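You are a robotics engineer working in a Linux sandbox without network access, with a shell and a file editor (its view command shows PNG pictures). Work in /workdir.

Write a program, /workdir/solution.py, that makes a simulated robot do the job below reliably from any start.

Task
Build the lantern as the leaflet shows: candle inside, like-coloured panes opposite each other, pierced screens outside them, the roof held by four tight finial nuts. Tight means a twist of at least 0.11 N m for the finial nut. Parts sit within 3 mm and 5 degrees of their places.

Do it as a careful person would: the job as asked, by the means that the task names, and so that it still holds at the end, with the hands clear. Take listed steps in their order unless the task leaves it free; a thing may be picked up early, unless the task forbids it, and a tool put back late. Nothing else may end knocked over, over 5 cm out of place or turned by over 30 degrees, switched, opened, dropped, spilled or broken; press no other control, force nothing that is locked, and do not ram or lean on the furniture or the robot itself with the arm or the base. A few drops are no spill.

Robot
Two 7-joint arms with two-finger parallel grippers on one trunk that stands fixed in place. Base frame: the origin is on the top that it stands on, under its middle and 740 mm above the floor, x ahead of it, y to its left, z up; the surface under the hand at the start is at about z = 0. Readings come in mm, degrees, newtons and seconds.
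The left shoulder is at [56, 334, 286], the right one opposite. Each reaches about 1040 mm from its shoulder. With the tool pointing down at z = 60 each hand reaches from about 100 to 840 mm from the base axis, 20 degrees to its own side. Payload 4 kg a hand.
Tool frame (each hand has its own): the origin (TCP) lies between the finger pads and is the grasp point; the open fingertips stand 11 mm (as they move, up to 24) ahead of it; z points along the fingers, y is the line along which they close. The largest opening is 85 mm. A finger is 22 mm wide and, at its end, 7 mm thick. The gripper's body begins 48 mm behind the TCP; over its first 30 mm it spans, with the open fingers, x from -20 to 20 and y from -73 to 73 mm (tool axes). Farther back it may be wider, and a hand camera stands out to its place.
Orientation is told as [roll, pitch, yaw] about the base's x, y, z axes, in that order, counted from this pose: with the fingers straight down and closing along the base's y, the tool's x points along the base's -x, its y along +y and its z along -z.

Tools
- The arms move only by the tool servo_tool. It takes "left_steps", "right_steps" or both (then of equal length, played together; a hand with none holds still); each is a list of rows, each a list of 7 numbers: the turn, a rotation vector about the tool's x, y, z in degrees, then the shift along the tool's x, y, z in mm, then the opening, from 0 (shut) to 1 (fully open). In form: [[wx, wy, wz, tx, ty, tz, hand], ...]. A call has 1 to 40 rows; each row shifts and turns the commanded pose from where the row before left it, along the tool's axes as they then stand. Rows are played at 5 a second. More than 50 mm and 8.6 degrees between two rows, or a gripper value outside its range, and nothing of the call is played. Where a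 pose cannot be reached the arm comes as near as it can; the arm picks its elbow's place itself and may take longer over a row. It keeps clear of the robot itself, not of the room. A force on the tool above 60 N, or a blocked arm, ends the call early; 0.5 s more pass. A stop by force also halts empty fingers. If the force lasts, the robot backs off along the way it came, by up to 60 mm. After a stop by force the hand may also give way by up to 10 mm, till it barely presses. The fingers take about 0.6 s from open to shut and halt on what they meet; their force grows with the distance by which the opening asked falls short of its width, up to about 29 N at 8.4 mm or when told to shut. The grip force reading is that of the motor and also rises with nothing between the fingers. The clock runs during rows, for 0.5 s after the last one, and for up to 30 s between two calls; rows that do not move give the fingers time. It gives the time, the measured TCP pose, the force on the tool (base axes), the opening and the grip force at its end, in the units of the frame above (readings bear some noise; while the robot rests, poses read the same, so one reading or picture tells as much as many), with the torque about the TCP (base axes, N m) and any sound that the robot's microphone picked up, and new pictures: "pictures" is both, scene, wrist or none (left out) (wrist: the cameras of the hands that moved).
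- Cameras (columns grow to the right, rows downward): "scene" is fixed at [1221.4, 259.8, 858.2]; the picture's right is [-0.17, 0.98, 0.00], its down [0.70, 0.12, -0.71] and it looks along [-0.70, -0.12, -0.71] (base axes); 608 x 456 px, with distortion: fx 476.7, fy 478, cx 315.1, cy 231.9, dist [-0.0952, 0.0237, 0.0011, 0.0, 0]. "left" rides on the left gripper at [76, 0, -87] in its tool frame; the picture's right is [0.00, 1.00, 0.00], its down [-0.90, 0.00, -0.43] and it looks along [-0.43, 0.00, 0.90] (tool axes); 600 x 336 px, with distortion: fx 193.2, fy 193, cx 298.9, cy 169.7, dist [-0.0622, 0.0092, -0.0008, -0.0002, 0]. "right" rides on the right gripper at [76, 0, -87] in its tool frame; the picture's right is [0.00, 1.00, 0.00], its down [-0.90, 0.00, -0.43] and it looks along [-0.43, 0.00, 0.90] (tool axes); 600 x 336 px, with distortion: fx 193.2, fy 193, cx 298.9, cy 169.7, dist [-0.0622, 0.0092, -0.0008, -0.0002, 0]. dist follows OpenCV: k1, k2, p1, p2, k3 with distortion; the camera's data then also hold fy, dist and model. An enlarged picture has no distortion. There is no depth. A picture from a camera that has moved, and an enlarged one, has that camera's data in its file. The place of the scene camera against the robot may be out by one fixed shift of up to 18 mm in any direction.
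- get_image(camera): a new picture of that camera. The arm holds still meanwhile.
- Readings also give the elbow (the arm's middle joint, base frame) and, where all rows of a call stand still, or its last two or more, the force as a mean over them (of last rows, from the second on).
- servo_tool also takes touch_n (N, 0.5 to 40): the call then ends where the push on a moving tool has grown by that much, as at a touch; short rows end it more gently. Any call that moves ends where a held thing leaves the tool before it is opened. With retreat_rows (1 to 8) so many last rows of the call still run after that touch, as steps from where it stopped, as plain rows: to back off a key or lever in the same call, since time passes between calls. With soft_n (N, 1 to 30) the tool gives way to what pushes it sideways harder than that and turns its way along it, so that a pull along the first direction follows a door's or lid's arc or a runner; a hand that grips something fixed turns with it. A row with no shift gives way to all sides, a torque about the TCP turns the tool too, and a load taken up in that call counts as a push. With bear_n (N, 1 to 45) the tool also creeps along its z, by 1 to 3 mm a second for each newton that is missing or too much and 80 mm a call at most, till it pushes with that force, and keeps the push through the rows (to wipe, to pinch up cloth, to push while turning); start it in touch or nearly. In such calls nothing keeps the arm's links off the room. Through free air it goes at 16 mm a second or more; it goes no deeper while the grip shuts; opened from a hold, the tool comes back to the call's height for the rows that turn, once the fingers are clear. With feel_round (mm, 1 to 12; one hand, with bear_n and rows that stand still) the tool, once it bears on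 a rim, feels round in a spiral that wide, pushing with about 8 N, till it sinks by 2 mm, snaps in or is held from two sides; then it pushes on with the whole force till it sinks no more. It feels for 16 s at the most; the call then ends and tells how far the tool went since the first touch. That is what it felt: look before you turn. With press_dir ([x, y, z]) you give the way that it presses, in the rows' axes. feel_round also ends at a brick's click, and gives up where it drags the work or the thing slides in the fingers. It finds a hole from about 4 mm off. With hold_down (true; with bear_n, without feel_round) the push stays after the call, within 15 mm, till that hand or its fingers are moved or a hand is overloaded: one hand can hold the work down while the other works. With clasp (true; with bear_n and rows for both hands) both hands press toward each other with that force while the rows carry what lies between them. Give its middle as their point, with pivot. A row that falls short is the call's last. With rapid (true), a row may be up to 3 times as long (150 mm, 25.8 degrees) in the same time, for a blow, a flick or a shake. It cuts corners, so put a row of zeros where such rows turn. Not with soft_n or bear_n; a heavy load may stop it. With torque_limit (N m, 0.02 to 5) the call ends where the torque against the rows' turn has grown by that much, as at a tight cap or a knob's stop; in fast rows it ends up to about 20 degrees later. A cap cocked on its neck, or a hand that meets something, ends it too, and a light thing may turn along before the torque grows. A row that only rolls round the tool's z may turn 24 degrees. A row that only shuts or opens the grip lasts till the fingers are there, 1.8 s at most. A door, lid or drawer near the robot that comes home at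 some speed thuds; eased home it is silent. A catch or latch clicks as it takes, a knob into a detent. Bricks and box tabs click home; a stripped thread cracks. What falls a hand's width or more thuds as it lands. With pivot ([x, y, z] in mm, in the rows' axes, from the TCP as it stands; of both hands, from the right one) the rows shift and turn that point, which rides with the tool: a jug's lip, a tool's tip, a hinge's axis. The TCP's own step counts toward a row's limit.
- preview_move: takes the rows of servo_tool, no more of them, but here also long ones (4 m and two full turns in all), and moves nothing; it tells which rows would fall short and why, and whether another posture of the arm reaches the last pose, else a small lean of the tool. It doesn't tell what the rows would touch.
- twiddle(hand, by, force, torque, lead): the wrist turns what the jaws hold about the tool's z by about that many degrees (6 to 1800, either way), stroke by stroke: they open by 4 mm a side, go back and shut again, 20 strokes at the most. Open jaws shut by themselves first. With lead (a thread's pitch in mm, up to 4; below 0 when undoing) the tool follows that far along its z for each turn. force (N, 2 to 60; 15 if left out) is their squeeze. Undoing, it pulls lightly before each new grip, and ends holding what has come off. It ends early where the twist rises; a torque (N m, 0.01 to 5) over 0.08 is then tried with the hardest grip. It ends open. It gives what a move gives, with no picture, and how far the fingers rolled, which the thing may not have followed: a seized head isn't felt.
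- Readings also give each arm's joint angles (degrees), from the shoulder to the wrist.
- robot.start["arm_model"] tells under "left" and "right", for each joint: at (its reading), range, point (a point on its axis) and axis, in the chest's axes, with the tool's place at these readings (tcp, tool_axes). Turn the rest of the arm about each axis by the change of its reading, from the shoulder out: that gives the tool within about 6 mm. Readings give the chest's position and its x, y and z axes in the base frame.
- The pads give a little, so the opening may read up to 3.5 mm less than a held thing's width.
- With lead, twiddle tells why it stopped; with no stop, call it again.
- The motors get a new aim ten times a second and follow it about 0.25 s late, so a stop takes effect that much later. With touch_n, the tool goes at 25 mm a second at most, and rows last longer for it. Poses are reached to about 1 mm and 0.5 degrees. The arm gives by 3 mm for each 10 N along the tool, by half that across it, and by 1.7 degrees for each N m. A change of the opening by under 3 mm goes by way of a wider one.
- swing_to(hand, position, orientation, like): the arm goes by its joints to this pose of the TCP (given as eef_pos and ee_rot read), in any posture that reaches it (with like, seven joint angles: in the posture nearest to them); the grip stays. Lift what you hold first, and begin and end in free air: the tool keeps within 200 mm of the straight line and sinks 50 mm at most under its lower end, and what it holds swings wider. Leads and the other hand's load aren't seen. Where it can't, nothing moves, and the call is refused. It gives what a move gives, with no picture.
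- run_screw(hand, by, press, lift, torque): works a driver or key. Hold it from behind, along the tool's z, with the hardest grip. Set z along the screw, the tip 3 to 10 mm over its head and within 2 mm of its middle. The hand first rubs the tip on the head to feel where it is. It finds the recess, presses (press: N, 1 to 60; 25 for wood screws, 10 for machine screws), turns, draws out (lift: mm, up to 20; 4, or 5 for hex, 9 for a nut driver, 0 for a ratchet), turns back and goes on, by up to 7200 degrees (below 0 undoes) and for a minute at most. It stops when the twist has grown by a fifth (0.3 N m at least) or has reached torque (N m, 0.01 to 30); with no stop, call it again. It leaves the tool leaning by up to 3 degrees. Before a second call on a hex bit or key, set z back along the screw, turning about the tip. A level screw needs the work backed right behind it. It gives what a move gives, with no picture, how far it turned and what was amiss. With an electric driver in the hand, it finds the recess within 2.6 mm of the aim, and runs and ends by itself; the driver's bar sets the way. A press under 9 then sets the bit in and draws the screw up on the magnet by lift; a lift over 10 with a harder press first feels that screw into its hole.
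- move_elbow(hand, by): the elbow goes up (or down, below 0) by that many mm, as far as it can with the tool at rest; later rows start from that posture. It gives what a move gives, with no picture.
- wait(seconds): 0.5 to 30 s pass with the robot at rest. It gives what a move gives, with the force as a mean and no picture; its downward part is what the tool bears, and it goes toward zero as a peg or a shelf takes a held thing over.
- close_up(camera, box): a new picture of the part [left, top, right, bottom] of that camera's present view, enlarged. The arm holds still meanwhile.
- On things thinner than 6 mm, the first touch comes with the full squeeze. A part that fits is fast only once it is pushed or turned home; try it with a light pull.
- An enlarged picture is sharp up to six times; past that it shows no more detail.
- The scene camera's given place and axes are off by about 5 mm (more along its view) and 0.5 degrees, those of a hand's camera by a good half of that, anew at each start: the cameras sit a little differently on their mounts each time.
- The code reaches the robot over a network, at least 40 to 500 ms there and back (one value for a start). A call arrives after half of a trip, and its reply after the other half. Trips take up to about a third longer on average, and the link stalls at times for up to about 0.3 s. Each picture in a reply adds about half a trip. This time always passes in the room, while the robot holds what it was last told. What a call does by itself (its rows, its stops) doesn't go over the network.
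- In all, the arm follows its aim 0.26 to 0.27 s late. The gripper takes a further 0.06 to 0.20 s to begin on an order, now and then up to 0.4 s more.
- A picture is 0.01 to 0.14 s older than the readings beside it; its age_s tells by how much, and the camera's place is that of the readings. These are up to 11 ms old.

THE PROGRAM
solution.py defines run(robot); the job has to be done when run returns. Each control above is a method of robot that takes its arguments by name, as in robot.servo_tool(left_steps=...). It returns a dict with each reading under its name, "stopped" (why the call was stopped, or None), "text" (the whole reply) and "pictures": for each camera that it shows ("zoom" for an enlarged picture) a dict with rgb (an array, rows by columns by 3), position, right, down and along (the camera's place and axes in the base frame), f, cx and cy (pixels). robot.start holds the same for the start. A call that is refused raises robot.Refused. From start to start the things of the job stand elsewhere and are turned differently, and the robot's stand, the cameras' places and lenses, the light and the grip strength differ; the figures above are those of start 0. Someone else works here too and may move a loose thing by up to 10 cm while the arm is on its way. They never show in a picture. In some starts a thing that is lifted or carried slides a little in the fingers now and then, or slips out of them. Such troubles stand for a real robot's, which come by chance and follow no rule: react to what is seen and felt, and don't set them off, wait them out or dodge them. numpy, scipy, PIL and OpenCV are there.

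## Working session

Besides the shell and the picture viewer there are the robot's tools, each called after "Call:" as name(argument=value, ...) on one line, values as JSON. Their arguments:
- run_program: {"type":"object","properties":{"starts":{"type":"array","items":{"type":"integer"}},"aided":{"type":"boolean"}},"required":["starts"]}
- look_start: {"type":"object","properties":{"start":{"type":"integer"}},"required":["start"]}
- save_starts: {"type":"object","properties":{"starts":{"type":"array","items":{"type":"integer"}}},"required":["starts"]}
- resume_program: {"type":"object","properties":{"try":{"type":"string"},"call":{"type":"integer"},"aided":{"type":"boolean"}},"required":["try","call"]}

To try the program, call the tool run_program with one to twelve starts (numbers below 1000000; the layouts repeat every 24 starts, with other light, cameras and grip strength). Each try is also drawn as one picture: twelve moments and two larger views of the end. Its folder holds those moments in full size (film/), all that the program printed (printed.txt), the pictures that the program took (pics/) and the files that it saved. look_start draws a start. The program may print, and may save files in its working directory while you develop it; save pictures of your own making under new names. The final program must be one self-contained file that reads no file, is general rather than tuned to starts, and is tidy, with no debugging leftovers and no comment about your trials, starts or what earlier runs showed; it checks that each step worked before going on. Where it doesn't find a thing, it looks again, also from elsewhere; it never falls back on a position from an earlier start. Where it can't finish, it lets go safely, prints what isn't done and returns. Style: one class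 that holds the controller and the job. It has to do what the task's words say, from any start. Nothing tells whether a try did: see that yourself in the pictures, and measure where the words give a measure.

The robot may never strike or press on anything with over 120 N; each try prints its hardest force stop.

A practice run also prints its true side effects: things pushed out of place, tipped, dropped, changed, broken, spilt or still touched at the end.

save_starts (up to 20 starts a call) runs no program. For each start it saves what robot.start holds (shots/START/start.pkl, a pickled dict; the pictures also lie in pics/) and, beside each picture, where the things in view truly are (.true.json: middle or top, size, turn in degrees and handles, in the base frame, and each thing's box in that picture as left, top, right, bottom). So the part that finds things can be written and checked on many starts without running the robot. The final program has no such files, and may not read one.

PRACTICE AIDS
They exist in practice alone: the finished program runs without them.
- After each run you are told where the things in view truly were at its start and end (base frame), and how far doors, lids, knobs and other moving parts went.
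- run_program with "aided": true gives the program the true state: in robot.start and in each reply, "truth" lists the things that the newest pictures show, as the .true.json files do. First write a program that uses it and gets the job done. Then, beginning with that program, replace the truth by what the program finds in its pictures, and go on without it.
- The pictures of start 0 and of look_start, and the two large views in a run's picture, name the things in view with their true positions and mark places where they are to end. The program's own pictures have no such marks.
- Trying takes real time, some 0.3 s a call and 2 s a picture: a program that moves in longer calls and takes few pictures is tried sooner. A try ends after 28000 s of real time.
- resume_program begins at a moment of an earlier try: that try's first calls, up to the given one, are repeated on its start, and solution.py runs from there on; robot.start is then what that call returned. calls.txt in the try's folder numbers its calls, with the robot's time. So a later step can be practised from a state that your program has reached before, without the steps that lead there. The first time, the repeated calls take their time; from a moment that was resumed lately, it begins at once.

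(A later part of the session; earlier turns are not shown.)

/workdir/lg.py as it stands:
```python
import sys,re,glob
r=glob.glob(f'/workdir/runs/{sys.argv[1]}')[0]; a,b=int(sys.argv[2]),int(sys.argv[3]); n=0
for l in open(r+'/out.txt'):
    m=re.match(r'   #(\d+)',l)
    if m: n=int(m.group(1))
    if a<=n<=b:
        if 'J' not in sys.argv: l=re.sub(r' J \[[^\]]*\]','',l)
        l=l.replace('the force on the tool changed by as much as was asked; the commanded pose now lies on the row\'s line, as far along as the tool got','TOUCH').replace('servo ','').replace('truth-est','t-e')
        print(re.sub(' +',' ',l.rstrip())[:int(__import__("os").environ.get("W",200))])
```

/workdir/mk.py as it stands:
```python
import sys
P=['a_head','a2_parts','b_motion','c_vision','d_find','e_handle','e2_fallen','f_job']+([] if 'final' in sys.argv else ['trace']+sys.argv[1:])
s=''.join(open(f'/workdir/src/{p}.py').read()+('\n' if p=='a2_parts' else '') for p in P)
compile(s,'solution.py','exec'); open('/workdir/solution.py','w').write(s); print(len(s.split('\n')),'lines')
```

Call:
run_program(starts=[118,122,123,124,126,127,80,81,70,94])

```text
start 118: the program ran to its end; ended at 155 s after 83 calls; force stops 0; side effects: none; picture: runs/042_start118/film.png
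truly, at the start (base frame, mm): lantern frame middle [425.0, 25.0, 80.0], turned 65.0 degrees; pierced screen middle [269.0, -240.0, 70.0], turned -45.0 degrees; pierced screen middle [306.0, -203.0, 70.0], turned -45.0 degrees; pierced screen middle [343.0, -166.0, 70.0], turned -45.0 degrees; pierced screen middle [380.0, -129.0, 70.0], turned -45.0 degrees; orange pane middle [178.0, -147.0, 70.0], turned -45.0 degrees; purple pane middle [215.0, -110.0, 70.0], turned -45.0 degrees; orange pane middle [252.0, -73.0, 70.0], turned -45.0 degrees; purple pane middle [289.0, -37.0, 70.0], turned -45.0 degrees; pillar candle middle [784.0, 406.0, 22.0], turned -52.0 degrees; lantern roof middle [578.0, 241.0, 48.0], turned 44.0 degrees; finial nut middle [621.0, 32.0, 15.0], turned -116.0 degrees; finial nut middle [719.0, 229.0, 23.0], turned -87.0 degrees; finial nut middle [770.0, 120.0, 15.0], turned -121.0 degrees; finial nut middle [777.0, 287.0, 23.0], turned 93.0 degrees; lantern sheet board middle [279.0, -138.0, 15.0], turned 45.0 degrees
truly, at the end (base frame, mm): lantern frame middle [425.0, 25.0, 80.0], turned 65.0 degrees; pierced screen middle [269.0, -240.0, 70.0], turned -45.0 degrees; pierced screen middle [306.0, -203.0, 70.0], turned -45.0 degrees; pierced screen middle [343.0, -166.0, 70.0], turned -45.0 degrees; pierced screen middle [380.0, -129.0, 70.0], turned -45.0 degrees; orange pane middle [178.0, -147.0, 70.0], turned -45.0 degrees; purple pane middle [215.0, -110.0, 70.0], turned -45.0 degrees; orange pane middle [252.0, -73.0, 70.0], turned -45.0 degrees; purple pane middle [289.0, -37.0, 70.0], turned -45.0 degrees; pillar candle middle [425.0, 24.0, 61.0], turned -102.0 degrees; lantern roof middle [578.0, 241.0, 48.0], turned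 44.0 degrees; finial nut middle [621.0, 32.0, 15.0], turned -116.0 degrees; finial nut middle [719.0, 229.0, 23.0], turned -87.0 degrees; finial nut middle [770.0, 120.0, 15.0], turned -121.0 degrees; finial nut middle [777.0, 287.0, 23.0], turned 93.0 degrees; lantern leaflet middle [457.0, 476.0, 133.0], turned 48.0 degrees
  regard left 60 0.4 [ 4.1  0.  23. ] 75 grip 43.4
  regard left 63 15.9 [17.5  0.  24.7] 81 grip 43.7
  regard left 66 0.1 [17.6  0.  24.8] 81 grip 44.0
  regard right 75 0.7 [-0.1  0.  60.3] 180 grip 43.5
The lantern is built. 83 calls

start 122: the program ran to its end; ended at 163 s after 85 calls; force stops 0; side effects: none; picture: runs/042_start122/film.png
truly, at the start (base frame, mm): lantern frame middle [361.0, 145.0, 80.0], turned -149.0 degrees; pierced screen middle [255.0, -233.0, 70.0], turned -53.0 degrees; pierced screen middle [296.0, -201.0, 70.0], turned -53.0 degrees; pierced screen middle [338.0, -170.0, 70.0], turned -53.0 degrees; pierced screen middle [379.0, -138.0, 70.0], turned -53.0 degrees; orange pane middle [177.0, -129.0, 70.0], turned -53.0 degrees; purple pane middle [218.0, -97.0, 70.0], turned -53.0 degrees; orange pane middle [260.0, -66.0, 70.0], turned -53.0 degrees; purple pane middle [301.0, -34.0, 70.0], turned -53.0 degrees; pillar candle middle [692.0, 426.0, 22.0], turned -42.0 degrees; lantern roof middle [562.0, 237.0, 48.0], turned -131.0 degrees; finial nut middle [717.0, 60.0, 15.0], turned 168.0 degrees; finial nut middle [700.0, 132.0, 23.0], turned -173.0 degrees; finial nut middle [689.0, 225.0, 23.0], turned -125.0 degrees; finial nut middle [786.0, 129.0, 15.0], turned -117.0 degrees; lantern sheet board middle [278.0, -133.0, 15.0], turned 37.0 degrees
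truly, at the end (base frame, mm): lantern frame middle [361.0, 145.0, 80.0], turned -149.0 degrees; pierced screen middle [255.0, -233.0, 70.0], turned -53.0 degrees; pierced screen middle [296.0, -201.0, 70.0], turned -53.0 degrees; pierced screen middle [338.0, -170.0, 70.0], turned -53.0 degrees; pierced screen middle [379.0, -138.0, 70.0], turned -53.0 degrees; orange pane middle [177.0, -129.0, 70.0], turned -53.0 degrees; purple pane middle [218.0, -97.0, 70.0], turned -53.0 degrees; orange pane middle [260.0, -66.0, 70.0], turned -53.0 degrees; purple pane middle [301.0, -34.0, 70.0], turned -53.0 degrees; pillar candle middle [361.0, 145.0, 61.0], turned -104.0 degrees; lantern roof middle [562.0, 237.0, 48.0], turned -131.0 degrees; finial nut middle [717.0, 60.0, 15.0], turned 168.0 degrees; finial nut middle [700.0, 132.0, 23.0], turned -173.0 degrees; finial nut middle [689.0, 225.0, 23.0], turned -125.0 degrees; finial nut middle [786.0, 129.0, 15.0], turned -117.0 degrees; lantern leaflet middle [469.0, 519.0, 133.0], turned 37.0 degrees
  regard left 61 0.3 [ 2.   0.  23.6] 89 grip 34.8
  regard left 64 6.7 [13.9 -0.  17.6] 72 grip 35.4
  regard left 67 0.1 [13.9 -0.  17.7] 72 grip 35.8
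  regard right 77 0.9 [ 0.8  0.  58.1] 180 grip 36.0
The lantern is built. 85 calls

start 123: the program ran to its end; ended at 160 s after 82 calls; force stops 0; side effects: none; picture: runs/042_start123/film.png
truly, at the start (base frame, mm): lantern frame middle [503.0, -29.0, 80.0], turned -153.0 degrees; pierced screen middle [266.0, -231.0, 70.0], turned -45.0 degrees; pierced screen middle [303.0, -194.0, 70.0], turned -45.0 degrees; pierced screen middle [340.0, -158.0, 70.0], turned -45.0 degrees; pierced screen middle [376.0, -121.0, 70.0], turned -45.0 degrees; orange pane middle [175.0, -138.0, 70.0], turned -45.0 degrees; purple pane middle [212.0, -101.0, 70.0], turned -45.0 degrees; orange pane middle [249.0, -65.0, 70.0], turned -45.0 degrees; purple pane middle [285.0, -28.0, 70.0], turned -45.0 degrees; pillar candle middle [746.0, 437.0, 22.0], turned -59.0 degrees; lantern roof middle [587.0, 257.0, 48.0], turned -143.0 degrees; finial nut middle [470.0, 160.0, 15.0], turned -19.0 degrees; finial nut middle [658.0, 118.0, 23.0], turned 50.0 degrees; finial nut middle [763.0, 170.0, 23.0], turned 95.0 degrees; finial nut middle [711.0, 268.0, 23.0], turned 108.0 degrees; lantern sheet board middle [276.0, -129.0, 15.0], turned 45.0 degrees
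truly, at the end (base frame, mm): lantern frame middle [503.0, -29.0, 80.0], turned -153.0 degrees; pierced screen middle [266.0, -231.0, 70.0], turned -45.0 degrees; pierced screen middle [303.0, -194.0, 70.0], turned -45.0 degrees; pierced screen middle [340.0, -158.0, 70.0], turned -45.0 degrees; pierced screen middle [376.0, -121.0, 70.0], turned -45.0 degrees; orange pane middle [175.0, -138.0, 70.0], turned -45.0 degrees; purple pane middle [212.0, -101.0, 70.0], turned -45.0 degrees; orange pane middle [249.0, -65.0, 70.0], turned -45.0 degrees; purple pane middle [285.0, -28.0, 70.0], turned -45.0 degrees; pillar candle middle [504.0, -29.0, 61.0], turned -19.0 degrees; lantern roof middle [587.0, 257.0, 48.0], turned -143.0 degrees; finial nut middle [470.0, 160.0, 15.0], turned -19.0 degrees; finial nut middle [658.0, 118.0, 23.0], turned 50.0 degrees; finial nut middle [763.0, 170.0, 23.0], turned 95.0 degrees; finial nut middle [711.0, 268.0, 23.0], turned 108.0 degrees; lantern leaflet middle [514.0, 493.0, 133.0], turned 44.0 degrees
  regard left 62 0.1 [ 1.5  0.  21.2] 90 grip 43.1
  regard left 65 0.3 [ 1.4  0.  21. ] 89 grip 42.2
  regard right 74 1.2 [ 0.5  0.  57.8] 179 grip 42.5
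The lantern is built. 82 calls

start 124: the program ran to its end; ended at 294 s after 149 calls; force stops 0; side effects: none; picture: runs/042_start124/film.png
truly, at the start (base frame, mm): lantern frame middle [355.0, 122.0, 80.0], turned -1.0 degrees; pierced screen middle [226.0, -207.0, 70.0], turned -41.0 degrees; pierced screen middle [260.0, -167.0, 70.0], turned -41.0 degrees; pierced screen middle [294.0, -128.0, 70.0], turned -41.0 degrees; pierced screen middle [328.0, -89.0, 70.0], turned -41.0 degrees; orange pane middle [129.0, -120.0, 70.0], turned -41.0 degrees; purple pane middle [163.0, -81.0, 70.0], turned -41.0 degrees; orange pane middle [197.0, -42.0, 70.0], turned -41.0 degrees; purple pane middle [231.0, -3.0, 70.0], turned -41.0 degrees; pillar candle middle [747.0, 410.0, 22.0], turned 129.0 degrees; lantern roof middle [535.0, 264.0, 48.0], turned 14.0 degrees; finial nut middle [500.0, -19.0, 15.0], turned -126.0 degrees; finial nut middle [695.0, 93.0, 15.0], turned -139.0 degrees; finial nut middle [676.0, 198.0, 23.0], turned 17.0 degrees; finial nut middle [757.0, 177.0, 15.0], turned 29.0 degrees; lantern leaflet middle [417.0, 527.0, 133.0], turned 47.0 degrees
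truly, at the end (base frame, mm): lantern frame middle [355.0, 122.0, 80.0], turned -1.0 degrees; pierced screen middle [226.0, -207.0, 70.0], turned -41.0 degrees; pierced screen middle [260.0, -167.0, 70.0], turned -41.0 degrees; pierced screen middle [294.0, -128.0, 70.0], turned -41.0 degrees; pierced screen middle [328.0, -89.0, 70.0], turned -41.0 degrees; orange pane middle [129.0, -120.0, 70.0], turned -41.0 degrees; purple pane middle [163.0, -81.0, 70.0], turned -41.0 degrees; orange pane middle [197.0, -42.0, 70.0], turned -41.0 degrees; purple pane middle [231.0, -3.0, 70.0], turned -41.0 degrees; pillar candle middle [356.0, 121.0, 61.0], turned 98.0 degrees; lantern roof middle [535.0, 264.0, 48.0], turned 14.0 degrees; finial nut middle [500.0, -19.0, 15.0], turned -126.0 degrees; finial nut middle [695.0, 93.0, 15.0], turned -139.0 degrees; finial nut middle [676.0, 198.0, 23.0], turned 17.0 degrees; finial nut middle [757.0, 177.0, 15.0], turned 29.0 degrees; lantern leaflet middle [417.0, 527.0, 133.0], turned 47.0 degrees
  regard left 61 0.5 [ 3.6 -0.  22.4] 80 grip 32.8
  regard left 64 2.7 [ 6.9 -0.  24.3] 76 grip 32.9
TROUBLE 69 the fingers missed the candle
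  regard left 72 0.4 [ 7.2 -0.  24.5] 76 grip 32.8
  regard left 90 0.3 [ 4.   0.  24.9] 80 grip 32.5
  regard left 93 5.4 [ 8.6  0.  28.8] 77 grip 33.3
  regard left 96 0.1 [ 8.6  0.  28.9] 77 grip 32.6
TROUBLE 101 the fingers missed the candle
  regard left 104 0.3 [ 9.1  0.  29. ] 76 grip 32.4
  regard left 122 0.1 [ 4.   0.  24.2] 80 grip 32.9
  regard left 125 0.3 [ 3.8  0.  24. ] 79 grip 32.7
  regard right 134 0.4 [-1.1 -0.  59.4] 180 grip 33.1
  regard right 141 3.8 [-0.8 -0.  63.2] 180 grip 33.2
The lantern is built. 149 calls

start 126: the program ran to its end; ended at 153 s after 83 calls; force stops 0; side effects: none; picture: runs/042_start126/film.png
truly, at the start (base frame, mm): lantern frame middle [373.0, 111.0, 80.0], turned -161.0 degrees; pierced screen middle [254.0, -237.0, 70.0], turned -50.0 degrees; pierced screen middle [294.0, -204.0, 70.0], turned -50.0 degrees; pierced screen middle [334.0, -171.0, 70.0], turned -50.0 degrees; pierced screen middle [375.0, -138.0, 70.0], turned -50.0 degrees; orange pane middle [172.0, -136.0, 70.0], turned -50.0 degrees; purple pane middle [212.0, -103.0, 70.0], turned -50.0 degrees; orange pane middle [252.0, -70.0, 70.0], turned -50.0 degrees; purple pane middle [293.0, -37.0, 70.0], turned -50.0 degrees; pillar candle middle [760.0, 387.0, 22.0], turned 130.0 degrees; lantern roof middle [618.0, 260.0, 48.0], turned 42.0 degrees; finial nut middle [605.0, 0.0, 15.0], turned 13.0 degrees; finial nut middle [681.0, 149.0, 23.0], turned -136.0 degrees; finial nut middle [769.0, 135.0, 15.0], turned 133.0 degrees; finial nut middle [847.0, 166.0, 15.0], turned 94.0 degrees; lantern leaflet middle [471.0, 487.0, 133.0], turned 57.0 degrees
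truly, at the end (base frame, mm): lantern frame middle [373.0, 111.0, 80.0], turned -161.0 degrees; pierced screen middle [254.0, -237.0, 70.0], turned -50.0 degrees; pierced screen middle [294.0, -204.0, 70.0], turned -50.0 degrees; pierced screen middle [334.0, -171.0, 70.0], turned -50.0 degrees; pierced screen middle [375.0, -138.0, 70.0], turned -50.0 degrees; orange pane middle [172.0, -136.0, 70.0], turned -50.0 degrees; purple pane middle [212.0, -103.0, 70.0], turned -50.0 degrees; orange pane middle [252.0, -70.0, 70.0], turned -50.0 degrees; purple pane middle [293.0, -37.0, 70.0], turned -50.0 degrees; pillar candle middle [373.0, 110.0, 61.0], turned -153.0 degrees; lantern roof middle [618.0, 260.0, 48.0], turned 42.0 degrees; finial nut middle [605.0, 0.0, 15.0], turned 13.0 degrees; finial nut middle [681.0, 149.0, 23.0], turned -136.0 degrees; finial nut middle [769.0, 135.0, 15.0], turned 133.0 degrees; finial nut middle [847.0, 166.0, 15.0], turned 94.0 degrees; lantern leaflet middle [471.0, 487.0, 133.0], turned 57.0 degrees
  regard left 63 1.9 [ 2.2 -0.  23. ] 89 grip 40.4
  regard left 66 1.2 [ 2.8 -0.  22.7] 90 grip 40.9
  regard right 75 1.5 [ 0.7  0.  57.8] 180 grip 40.6
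The lantern is built. 83 calls

start 127: the program ran to its end; ended at 159 s after 80 calls; force stops 0; side effects: none; picture: runs/042_start127/film.png
truly, at the start (base frame, mm): lantern frame middle [453.0, 42.0, 80.0], turned 18.0 degrees; pierced screen middle [222.0, -191.0, 70.0], turned -48.0 degrees; pierced screen middle [261.0, -156.0, 70.0], turned -48.0 degrees; pierced screen middle [300.0, -121.0, 70.0], turned -48.0 degrees; pierced screen middle [338.0, -87.0, 70.0], turned -48.0 degrees; orange pane middle [136.0, -94.0, 70.0], turned -48.0 degrees; purple pane middle [175.0, -59.0, 70.0], turned -48.0 degrees; orange pane middle [214.0, -24.0, 70.0], turned -48.0 degrees; purple pane middle [252.0, 11.0, 70.0], turned -48.0 degrees; pillar candle middle [695.0, 452.0, 22.0], turned -40.0 degrees; lantern roof middle [538.0, 273.0, 48.0], turned -136.0 degrees; finial nut middle [618.0, 91.0, 23.0], turned 24.0 degrees; finial nut middle [637.0, 143.0, 23.0], turned 173.0 degrees; finial nut middle [654.0, 233.0, 23.0], turned 24.0 degrees; finial nut middle [775.0, 325.0, 15.0], turned -1.0 degrees; lantern leaflet middle [463.0, 523.0, 133.0], turned 44.0 degrees
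truly, at the end (base frame, mm): lantern frame middle [453.0, 42.0, 80.0], turned 18.0 degrees; pierced screen middle [222.0, -191.0, 70.0], turned -48.0 degrees; pierced screen middle [261.0, -156.0, 70.0], turned -48.0 degrees; pierced screen middle [300.0, -121.0, 70.0], turned -48.0 degrees; pierced screen middle [338.0, -87.0, 70.0], turned -48.0 degrees; orange pane middle [136.0, -94.0, 70.0], turned -48.0 degrees; purple pane middle [175.0, -59.0, 70.0], turned -48.0 degrees; orange pane middle [214.0, -24.0, 70.0], turned -48.0 degrees; purple pane middle [252.0, 11.0, 70.0], turned -48.0 degrees; pillar candle middle [454.0, 41.0, 61.0], turned 9.0 degrees; lantern roof middle [538.0, 273.0, 48.0], turned -136.0 degrees; finial nut middle [618.0, 91.0, 23.0], turned 24.0 degrees; finial nut middle [637.0, 143.0, 23.0], turned 173.0 degrees; finial nut middle [654.0, 233.0, 23.0], turned 24.0 degrees; finial nut middle [775.0, 325.0, 15.0], turned -1.0 degrees; lantern leaflet middle [463.0, 523.0, 133.0], turned 44.0 degrees
  regard left 60 0.6 [ 2.9 -0.  23.9] 89 grip 31.0
  regard left 63 0.2 [ 2.6 -0.  23.8] 90 grip 31.1
  regard right 72 1.8 [ 0.5  0.  56.2] 180 grip 30.6
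The lantern is built. 80 calls

start 80: the program ran to its end; ended at 148 s after 81 calls; force stops 0; side effects: none; picture: runs/042_start80/film.png
truly, at the start (base frame, mm): lantern frame middle [453.0, 92.0, 80.0], turned -133.0 degrees; pierced screen middle [230.0, -208.0, 70.0], turned -42.0 degrees; pierced screen middle [265.0, -169.0, 70.0], turned -42.0 degrees; pierced screen middle [300.0, -131.0, 70.0], turned -42.0 degrees; pierced screen middle [334.0, -92.0, 70.0], turned -42.0 degrees; orange pane middle [134.0, -120.0, 70.0], turned -42.0 degrees; purple pane middle [169.0, -81.0, 70.0], turned -42.0 degrees; orange pane middle [204.0, -43.0, 70.0], turned -42.0 degrees; purple pane middle [239.0, -4.0, 70.0], turned -42.0 degrees; pillar candle middle [720.0, 445.0, 22.0], turned 135.0 degrees; lantern roof middle [543.0, 302.0, 48.0], turned -134.0 degrees; finial nut middle [534.0, -25.0, 15.0], turned 72.0 degrees; finial nut middle [700.0, 122.0, 15.0], turned 17.0 degrees; finial nut middle [676.0, 249.0, 23.0], turned -148.0 degrees; finial nut middle [756.0, 167.0, 15.0], turned -146.0 degrees; lantern leaflet middle [436.0, 523.0, 133.0], turned 51.0 degrees
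truly, at the end (base frame, mm): lantern frame middle [453.0, 92.0, 80.0], turned -133.0 degrees; pierced screen middle [230.0, -208.0, 70.0], turned -42.0 degrees; pierced screen middle [265.0, -169.0, 70.0], turned -42.0 degrees; pierced screen middle [300.0, -131.0, 70.0], turned -42.0 degrees; pierced screen middle [334.0, -92.0, 70.0], turned -42.0 degrees; orange pane middle [134.0, -120.0, 70.0], turned -42.0 degrees; purple pane middle [169.0, -81.0, 70.0], turned -42.0 degrees; orange pane middle [204.0, -43.0, 70.0], turned -42.0 degrees; purple pane middle [239.0, -4.0, 70.0], turned -42.0 degrees; pillar candle middle [454.0, 92.0, 61.0], turned 129.0 degrees; lantern roof middle [543.0, 302.0, 48.0], turned -134.0 degrees; finial nut middle [534.0, -25.0, 15.0], turned 72.0 degrees; finial nut middle [700.0, 122.0, 15.0], turned 17.0 degrees; finial nut middle [676.0, 249.0, 23.0], turned -148.0 degrees; finial nut middle [756.0, 167.0, 15.0], turned -146.0 degrees; lantern leaflet middle [436.0, 523.0, 133.0], turned 51.0 degrees
  regard left 61 0.3 [ 3.8  0.  25.5] 85 grip 37.9
  regard left 64 0.3 [ 3.4  0.  25.3] 85 grip 37.5
  regard right 73 1.0 [ 0.5  0.  58.5] 180 grip 37.7
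The lantern is built. 81 calls

start 81: the program ran to its end; ended at 172 s after 82 calls; force stops 0; side effects: none; picture: runs/042_start81/film.png
truly, at the start (base frame, mm): lantern frame middle [506.0, -20.0, 80.0], turned -11.0 degrees; pierced screen middle [254.0, -242.0, 70.0], turned -52.0 degrees; pierced screen middle [294.0, -210.0, 70.0], turned -52.0 degrees; pierced screen middle [335.0, -178.0, 70.0], turned -52.0 degrees; pierced screen middle [376.0, -146.0, 70.0], turned -52.0 degrees; orange pane middle [174.0, -140.0, 70.0], turned -52.0 degrees; purple pane middle [215.0, -107.0, 70.0], turned -52.0 degrees; orange pane middle [256.0, -75.0, 70.0], turned -52.0 degrees; purple pane middle [296.0, -43.0, 70.0], turned -52.0 degrees; pillar candle middle [742.0, 396.0, 22.0], turned 136.0 degrees; lantern roof middle [574.0, 243.0, 48.0], turned -133.0 degrees; finial nut middle [454.0, 120.0, 15.0], turned -116.0 degrees; finial nut middle [687.0, 38.0, 15.0], turned -175.0 degrees; finial nut middle [734.0, 164.0, 23.0], turned -133.0 degrees; finial nut middle [795.0, 224.0, 23.0], turned 80.0 degrees; lantern leaflet middle [479.0, 512.0, 133.0], turned 39.0 degrees
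truly, at the end (base frame, mm): lantern frame middle [506.0, -20.0, 80.0], turned -11.0 degrees; pierced screen middle [254.0, -242.0, 70.0], turned -52.0 degrees; pierced screen middle [294.0, -210.0, 70.0], turned -52.0 degrees; pierced screen middle [335.0, -178.0, 70.0], turned -52.0 degrees; pierced screen middle [376.0, -146.0, 70.0], turned -52.0 degrees; orange pane middle [174.0, -140.0, 70.0], turned -52.0 degrees; purple pane middle [215.0, -107.0, 70.0], turned -52.0 degrees; orange pane middle [256.0, -75.0, 70.0], turned -52.0 degrees; purple pane middle [296.0, -43.0, 70.0], turned -52.0 degrees; pillar candle middle [507.0, -19.0, 61.0], turned -146.0 degrees; lantern roof middle [574.0, 243.0, 48.0], turned -133.0 degrees; finial nut middle [454.0, 120.0, 15.0], turned -116.0 degrees; finial nut middle [687.0, 38.0, 15.0], turned -175.0 degrees; finial nut middle [734.0, 164.0, 23.0], turned -133.0 degrees; finial nut middle [795.0, 224.0, 23.0], turned 80.0 degrees; lantern leaflet middle [479.0, 512.0, 133.0], turned 39.0 degrees
  regard left 62 0.2 [ 2.5  0.  24.9] 89 grip 26.3
  regard left 65 0.4 [ 2.3  0.  24.7] 89 grip 25.5
  regard right 74 0.7 [-0.   0.  58.6] 179 grip 25.7
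The lantern is built. 82 calls

start 70: the program ran to its end; ended at 152 s after 81 calls; force stops 0; side effects: none; picture: runs/042_start70/film.png
truly, at the start (base frame, mm): lantern frame middle [425.0, 25.0, 80.0], turned 65.0 degrees; pierced screen middle [269.0, -240.0, 70.0], turned -45.0 degrees; pierced screen middle [306.0, -203.0, 70.0], turned -45.0 degrees; pierced screen middle [343.0, -166.0, 70.0], turned -45.0 degrees; pierced screen middle [380.0, -129.0, 70.0], turned -45.0 degrees; orange pane middle [178.0, -147.0, 70.0], turned -45.0 degrees; purple pane middle [215.0, -110.0, 70.0], turned -45.0 degrees; orange pane middle [252.0, -74.0, 70.0], turned -45.0 degrees; purple pane middle [289.0, -37.0, 70.0], turned -45.0 degrees; pillar candle middle [784.0, 405.0, 22.0], turned -52.0 degrees; lantern roof middle [578.0, 241.0, 48.0], turned 44.0 degrees; finial nut middle [621.0, 32.0, 15.0], turned -116.0 degrees; finial nut middle [719.0, 229.0, 23.0], turned -87.0 degrees; finial nut middle [770.0, 120.0, 15.0], turned -121.0 degrees; finial nut middle [777.0, 287.0, 23.0], turned 93.0 degrees; lantern leaflet middle [457.0, 476.0, 133.0], turned 48.0 degrees
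truly, at the end (base frame, mm): lantern frame middle [425.0, 25.0, 80.0], turned 65.0 degrees; pierced screen middle [269.0, -240.0, 70.0], turned -45.0 degrees; pierced screen middle [306.0, -203.0, 70.0], turned -45.0 degrees; pierced screen middle [343.0, -166.0, 70.0], turned -45.0 degrees; pierced screen middle [380.0, -129.0, 70.0], turned -45.0 degrees; orange pane middle [178.0, -147.0, 70.0], turned -45.0 degrees; purple pane middle [215.0, -110.0, 70.0], turned -45.0 degrees; orange pane middle [252.0, -74.0, 70.0], turned -45.0 degrees; purple pane middle [289.0, -37.0, 70.0], turned -45.0 degrees; pillar candle middle [425.0, 25.0, 61.0], turned -107.0 degrees; lantern roof middle [578.0, 241.0, 48.0], turned 44.0 degrees; finial nut middle [621.0, 32.0, 15.0], turned -116.0 degrees; finial nut middle [719.0, 229.0, 23.0], turned -87.0 degrees; finial nut middle [770.0, 120.0, 15.0], turned -121.0 degrees; finial nut middle [777.0, 287.0, 23.0], turned 93.0 degrees; lantern leaflet middle [457.0, 476.0, 133.0], turned 48.0 degrees
  regard left 61 1.1 [ 3.8  0.  24. ] 76 grip 27.7
  regard left 64 1.1 [ 2.9 -0.  23.5] 75 grip 27.5
  regard right 73 0.7 [ 1.8 -0.  59.7] 179 grip 27.6
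The lantern is built. 81 calls

start 94: the program ran to its end; ended at 155 s after 82 calls; force stops 0; side effects: none; picture: runs/042_start94/film.png
truly, at the start (base frame, mm): lantern frame middle [425.0, 25.0, 80.0], turned 65.0 degrees; pierced screen middle [269.0, -240.0, 70.0], turned -45.0 degrees; pierced screen middle [306.0, -203.0, 70.0], turned -45.0 degrees; pierced screen middle [343.0, -166.0, 70.0], turned -45.0 degrees; pierced screen middle [380.0, -129.0, 70.0], turned -45.0 degrees; orange pane middle [178.0, -147.0, 70.0], turned -45.0 degrees; purple pane middle [215.0, -110.0, 70.0], turned -45.0 degrees; orange pane middle [252.0, -73.0, 70.0], turned -45.0 degrees; purple pane middle [289.0, -37.0, 70.0], turned -45.0 degrees; pillar candle middle [784.0, 406.0, 22.0], turned -52.0 degrees; lantern roof middle [578.0, 241.0, 48.0], turned 44.0 degrees; finial nut middle [621.0, 32.0, 15.0], turned -116.0 degrees; finial nut middle [719.0, 229.0, 23.0], turned -87.0 degrees; finial nut middle [770.0, 120.0, 15.0], turned -121.0 degrees; finial nut middle [777.0, 287.0, 23.0], turned 93.0 degrees; lantern leaflet middle [457.0, 476.0, 133.0], turned 48.0 degrees
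truly, at the end (base frame, mm): lantern frame middle [425.0, 25.0, 80.0], turned 65.0 degrees; pierced screen middle [269.0, -240.0, 70.0], turned -45.0 degrees; pierced screen middle [306.0, -203.0, 70.0], turned -45.0 degrees; pierced screen middle [343.0, -166.0, 70.0], turned -45.0 degrees; pierced screen middle [380.0, -129.0, 70.0], turned -45.0 degrees; orange pane middle [178.0, -147.0, 70.0], turned -45.0 degrees; purple pane middle [215.0, -110.0, 70.0], turned -45.0 degrees; orange pane middle [252.0, -73.0, 70.0], turned -45.0 degrees; purple pane middle [289.0, -37.0, 70.0], turned -45.0 degrees; pillar candle middle [425.0, 25.0, 61.0], turned -107.0 degrees; lantern roof middle [578.0, 241.0, 48.0], turned 44.0 degrees; finial nut middle [621.0, 32.0, 15.0], turned -116.0 degrees; finial nut middle [719.0, 229.0, 23.0], turned -87.0 degrees; finial nut middle [770.0, 120.0, 15.0], turned -121.0 degrees; finial nut middle [777.0, 287.0, 23.0], turned 93.0 degrees; lantern leaflet middle [457.0, 476.0, 133.0], turned 48.0 degrees
  regard left 62 1.1 [ 4.6 -0.  23.7] 80 grip 36.6
  regard left 65 1.3 [ 3.7 -0.  23.1] 79 grip 36.4
  regard right 74 1.0 [ 0.4 -0.  58.3] 180 grip 36.3
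The lantern is built. 82 calls
```

```bash
cd /workdir && ls && ls src && wc -l src/* && cat mk.py && diff -r src src_v10
```

```text
__pycache__
base.py
chk.py
collect.py
ex.py
final_v10.py
final_v9.py
geo1.pkl
geo1.py
lg.py
mk.py
mont.py
mot.py
nutlog.py
pics
runs
shots
show.py
solution.py
src
src_v1
src_v10
src_v2
src_v3
src_v4
src_v5
src_v6
src_v7
src_v8
src_v9
start0
sub.py
tab.py
__pycache__
a2_parts.py
a_head.py
b_motion.py
c_vision.py
col.py
col2.py
d_find.py
data.py
dev.py
e2_fallen.py
e_handle.py
f_job.py
trace.py
x_candle.py
x_drop.py
x_fall.py
x_hem.py
x_nut.py
x_stand.py
      0 src/__pycache__
    146 src/a2_parts.py
     96 src/a_head.py
    213 src/b_motion.py
    172 src/c_vision.py
     18 src/col.py
     27 src/col2.py
    177 src/d_find.py
     10 src/data.py
      7 src/dev.py
    123 src/e2_fallen.py
    165 src/e_handle.py
    300 src/f_job.py
     79 src/trace.py
      6 src/x_candle.py
     31 src/x_drop.py
     50 src/x_fall.py
     35 src/x_hem.py
      4 src/x_nut.py
     33 src/x_stand.py
   1692 totalwc: src/__pycache__: Is a directory
```

```bash
cd /workdir && python3 lg.py 042_start124 50 110; cat runs/042_start124/printed.txt | grep -v '^\[' | head -60
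```

```text
 #50 85s l [628.4, 287.8, 296.9] [0.3, 0.0, 175.8] o 85.4 F [0.1, -0.8, 0.3]
 #52 88s l [610.3, 481.6, 297.2] [0.3, 0.0, -164.7] o 85.4 F [0.2, -0.7, -0.5]
 match #51 candle 0.68 [713.1 382.6 22.2] y38.6 t90.0
 match #53 candle 0.77 [713.1 382.6 22.2] y38.6 t90.0
 inspect left candle True [713.1 382.6 22.2] y38.6 t90.0
STEP pass_candle [] # 53 cpu 5
 choose candle ('take tw54 lean10 hold', '[ 3. 0. 23.5] y0.0 t80.0', False) 0.1s
 #54 90s l [723.1, 391.4, 82.4] [0.3, 9.8, -141.2] o 70.6 F [-1.0, -0.1, 0.2]
 match #55 candle 0.71 [713.5 382.6 22.2] y155.6 t90.0
 confirm candle True [ 0.2 -0.1 0. ]
 #56 92s l [723.1, 392.3, 75.9] [-0.2, 10.1, -140.8] o 70.6 F [0.1, -0.3, 0.2]
 #57 95s l [730.9, 396.7, 25.4] [0.1, 9.9, -141.1] o 70.6 F [0.9, -1.2, -0.2]
 #58 97s l [730.8, 396.6, 25.3] [0.1, 10.0, -141.1] o 43.3 F [-0.9, -0.4, 0.5]
 match #59 candle 0.80 [713.4 382.7 22.2] y155.3 t90.0
 confirm candle True [0. 0.3 0. ]
 #60 98s l [731.1, 396.3, 45.6] [0.1, 10.0, -141.1] o 43.3 F [0.9, 0.4, -0.4]
 match #61 candle 0.79 [713.7 382.2 42. ] y38.9 t90.1
 regard candle slid 0.5
 #62 104s l [429.4, 8.6, 311.4] [0.0, 58.2, 90.2] o 43.3 F [-0.4, 0.6, -1.0]
 #63 108s r [430.4, -73.0, 393.1] [-0.1, -41.9, 90.0] o 70.1 F [0.5, 0.1, -0.8]
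 match #64 candle 0.82 [429.8 21.4 289.6] y90.3 t46.3
 regard candle slid 2.7
 #65 110s r [430.2, -57.9, 366.3] [0.5, -46.1, 89.7] o 70.1 F [0.4, 0.0, -0.9]
 #66 114s r [428.9, -19.8, 330.2] [0.0, -46.3, 90.2] o 70.1 F [0.1, 0.5, 0.7]
 #67 120s r [429.3, -19.8, 330.7] [-0.3, -46.2, 90.3] o 55.1 F [1.3, -1.6, 0.2]
 #68 121s r [429.3, -19.8, 330.6] [-0.3, -46.2, 90.3] o 70.2 F [0.1, 0.0, -0.5]
 #69 123s r [430.3, -64.3, 372.4] [-0.3, -46.2, 90.3] o 70.2 F [0.4, -0.5, -0.6]
the candle: the fingers missed the candle
 #70 127s r [341.0, -369.7, 376.0] [0.0, 0.0, 179.9] o 70.2 F [0.1, 0.2, -0.1]
 #71 133s l [733.5, 398.5, 73.1] [0.1, 14.2, -141.2] o 43.3 F [0.6, 0.1, 0.0]
 match #72 candle 0.78 [714.4 383.2 65.9] y38.0 t90.1
 regard candle slid 0.4
 #73 134s l [732.9, 398.3, 63.6] [0.1, 14.2, -141.2] o 43.3 F [-0.9, -0.5, -1.1]
 #74 136s l [732.2, 398.1, 43.3] [0.1, 14.2, -141.2] o 43.3 F [-0.2, 0.9, -0.6]
 #75 139s l [733.7, 398.3, 28.6] [0.2, 14.6, -141.2] o 43.3 F [-0.9, 0.8, -0.2] stopped in row 13 (left hand): TOUCH
 lower -0.8
 #76 141s l [733.7, 398.3, 28.6] [0.2, 14.6, -141.2] o 69.8 F [0.5, -0.3, -0.5]
 #77 143s l [721.5, 388.8, 86.7] [0.2, 14.6, -141.2] o 69.8 F [0.0, 0.2, -0.6]
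 #78 146s l [439.7, 399.5, 375.2] [-0.2, 0.2, -179.8] o 69.8 F [-0.3, -0.1, 0.0]
STEP set_candle [] # 78 cpu 5
 #79 149s l [644.8, 299.6, 297.4] [-0.3, 0.2, 177.1] o 85.4 F [-0.3, -0.6, 0.1]
 #81 151s l [622.7, 492.6, 298.3] [0.1, 0.3, -164.0] o 85.4 F [-0.3, -0.1, 1.0]
 match #80 candle 0.77 [714.7 382.9 22.2] y38.5 t90.0
 match #82 candle 0.79 [714.7 382.9 22.2] y38.5 t90.0
 inspect left candle True [714.7 382.9 22.2] y38.5 t90.0
STEP pass_candle [] # 82 cpu 6
 choose candle ('take tw53 lean10 hold', '[ 3. 0. 23.5] y0.0 t80.0', False) 0.1s
 #83 154s l [727.3, 391.0, 86.1] [-0.1, 10.2, -141.2] o 70.0 F [-1.0, -0.2, -0.6]
 match #84 candle 0.74 [714.9 383.1 22.2] y155.1 t90.0
 confirm candle True [0. 0.1 0. ]
 #85 155s l [727.9, 391.6, 77.8] [-0.1, 10.2, -141.2] o 70.0 F [0.4, -0.2, 0.1]
 #86 159s l [734.3, 397.8, 25.8] [-0.1, 10.2, -141.7] o 70.0 F [0.7, -0.1, 0.3]
 #87 160s l [734.3, 398.1, 25.8] [-0.1, 10.2, -141.7] o 43.2 F [-0.8, 0.3, -0.2]
 match #88 candle 0.78 [714.6 382.8 22.2] y154.9 t90.0
 confirm candle True [-0.1 -0.2 0. ]
 #89 162s l [734.6, 397.8, 46.2] [-0.1, 10.2, -141.7] o 43.2 F [0.0, 0.2, 0.5]
 match #90 candle 0.81 [715.1 382.4 42.3] y38.3 t90.2
 regard candle slid 0.3
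 #91 168s l [428.3, 6.3, 311.4] [-0.2, 58.3, 90.0] o 43.2 F [0.4, 0.2, -1.0]
 #92 172s r [429.5, -71.6, 392.6] [-0.1, -42.2, 90.2] o 70.2 F [-0.4, 0.2, -0.1]
 match #93 candle 0.91 [428.4 20.5 284.9] y90.1 t44.7
 regard candle slid 5.4
 #94 174s l [428.6, 5.5, 317.9] [-0.3, 59.7, 89.9] o 43.2 F [0.3, -0.5, -0.5]
 #95 175s r [430.6, -73.7, 390.3] [-0.2, -43.3, 90.3] o 70.2 F [0.3, 1.0, -0.7]
 match #96 candle 0.87 [428.6 18.9 290.9] y90.2 t43.1
 regard candle slid 0.1
 #97 177s r [429.4, -55.7, 371.3] [-0.2, -43.3, 90.3] o 70.2 F [-0.3, 0.6, 0.6]
 #98 180s r [429.6, -20.4, 332.8] [0.3, -43.1, 89.9] o 70.2 F [0.1, -0.1, -0.4]
 #99 186s r [429.1, -21.7, 333.8] [0.2, -43.1, 89.9] o 55.9 F [-1.3, -1.9, 4.5]
 #100 188s r [429.7, -20.3, 332.8] [0.2, -43.1, 89.9] o 69.7 F [0.3, 0.5, 0.5]
 #101 190s r [430.0, -62.1, 377.9] [0.0, -43.1, 89.9] o 70.0 F [0.8, 0.0, -0.1]
the candle: the fingers missed the candle
 #102 194s r [341.0, -371.0, 375.4] [-0.1, 0.1, 179.9] o 69.7 F [0.5, 0.3, 0.5]
 #103 200s l [738.0, 400.7, 74.1] [-0.1, 12.6, -141.8] o 43.2 F [0.2, 0.7, -0.9]
 match #104 candle 0.72 [715.1 382.7 65.6] y38.3 t91.1
 regard candle slid 0.3
 #105 201s l [738.1, 401.5, 65.2] [0.1, 13.5, -141.8] o 43.2 F [0.3, 0.2, -0.8]
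 #106 203s l [738.0, 401.4, 45.4] [-0.3, 14.0, -141.8] o 43.2 F [0.2, 0.5, -0.1]
 #107 206s l [738.8, 401.0, 31.1] [-0.3, 13.9, -141.8] o 43.2 F [-0.6, -0.6, 0.3] stopped in row 14 (left hand): TOUCH
 lower -0.2
 #108 208s l [738.8, 401.0, 31.2] [-0.3, 13.9, -141.8] o 70.0 F [-0.5, 1.2, -0.2]
 #109 210s l [728.9, 392.1, 89.7] [-0.3, 13.9, -141.8] o 70.0 F [-0.4, 0.1, -0.7]
 #110 213s l [440.3, 399.2, 376.9] [-0.1, 0.1, 179.9] o 70.0 F [0.4, 0.2, -0.3]
STEP set_candle [] # 110 cpu 7
  regard left 61 0.5 [ 3.6 -0.  22.4] 80 grip 32.8
  regard left 64 2.7 [ 6.9 -0.  24.3] 76 grip 32.9
TROUBLE 69 the fingers missed the candle
  regard left 72 0.4 [ 7.2 -0.  24.5] 76 grip 32.8
  regard left 90 0.3 [ 4.   0.  24.9] 80 grip 32.5
  regard left 93 5.4 [ 8.6  0.  28.8] 77 grip 33.3
  regard left 96 0.1 [ 8.6  0.  28.9] 77 grip 32.6
TROUBLE 101 the fingers missed the candle
  regard left 104 0.3 [ 9.1  0.  29. ] 76 grip 32.4
  regard left 122 0.1 [ 4.   0.  24.2] 80 grip 32.9
  regard left 125 0.3 [ 3.8  0.  24. ] 79 grip 32.7
  regard right 134 0.4 [-1.1 -0.  59.4] 180 grip 33.1
  regard right 141 3.8 [-0.8 -0.  63.2] 180 grip 33.2
The lantern is built. 149 calls
```

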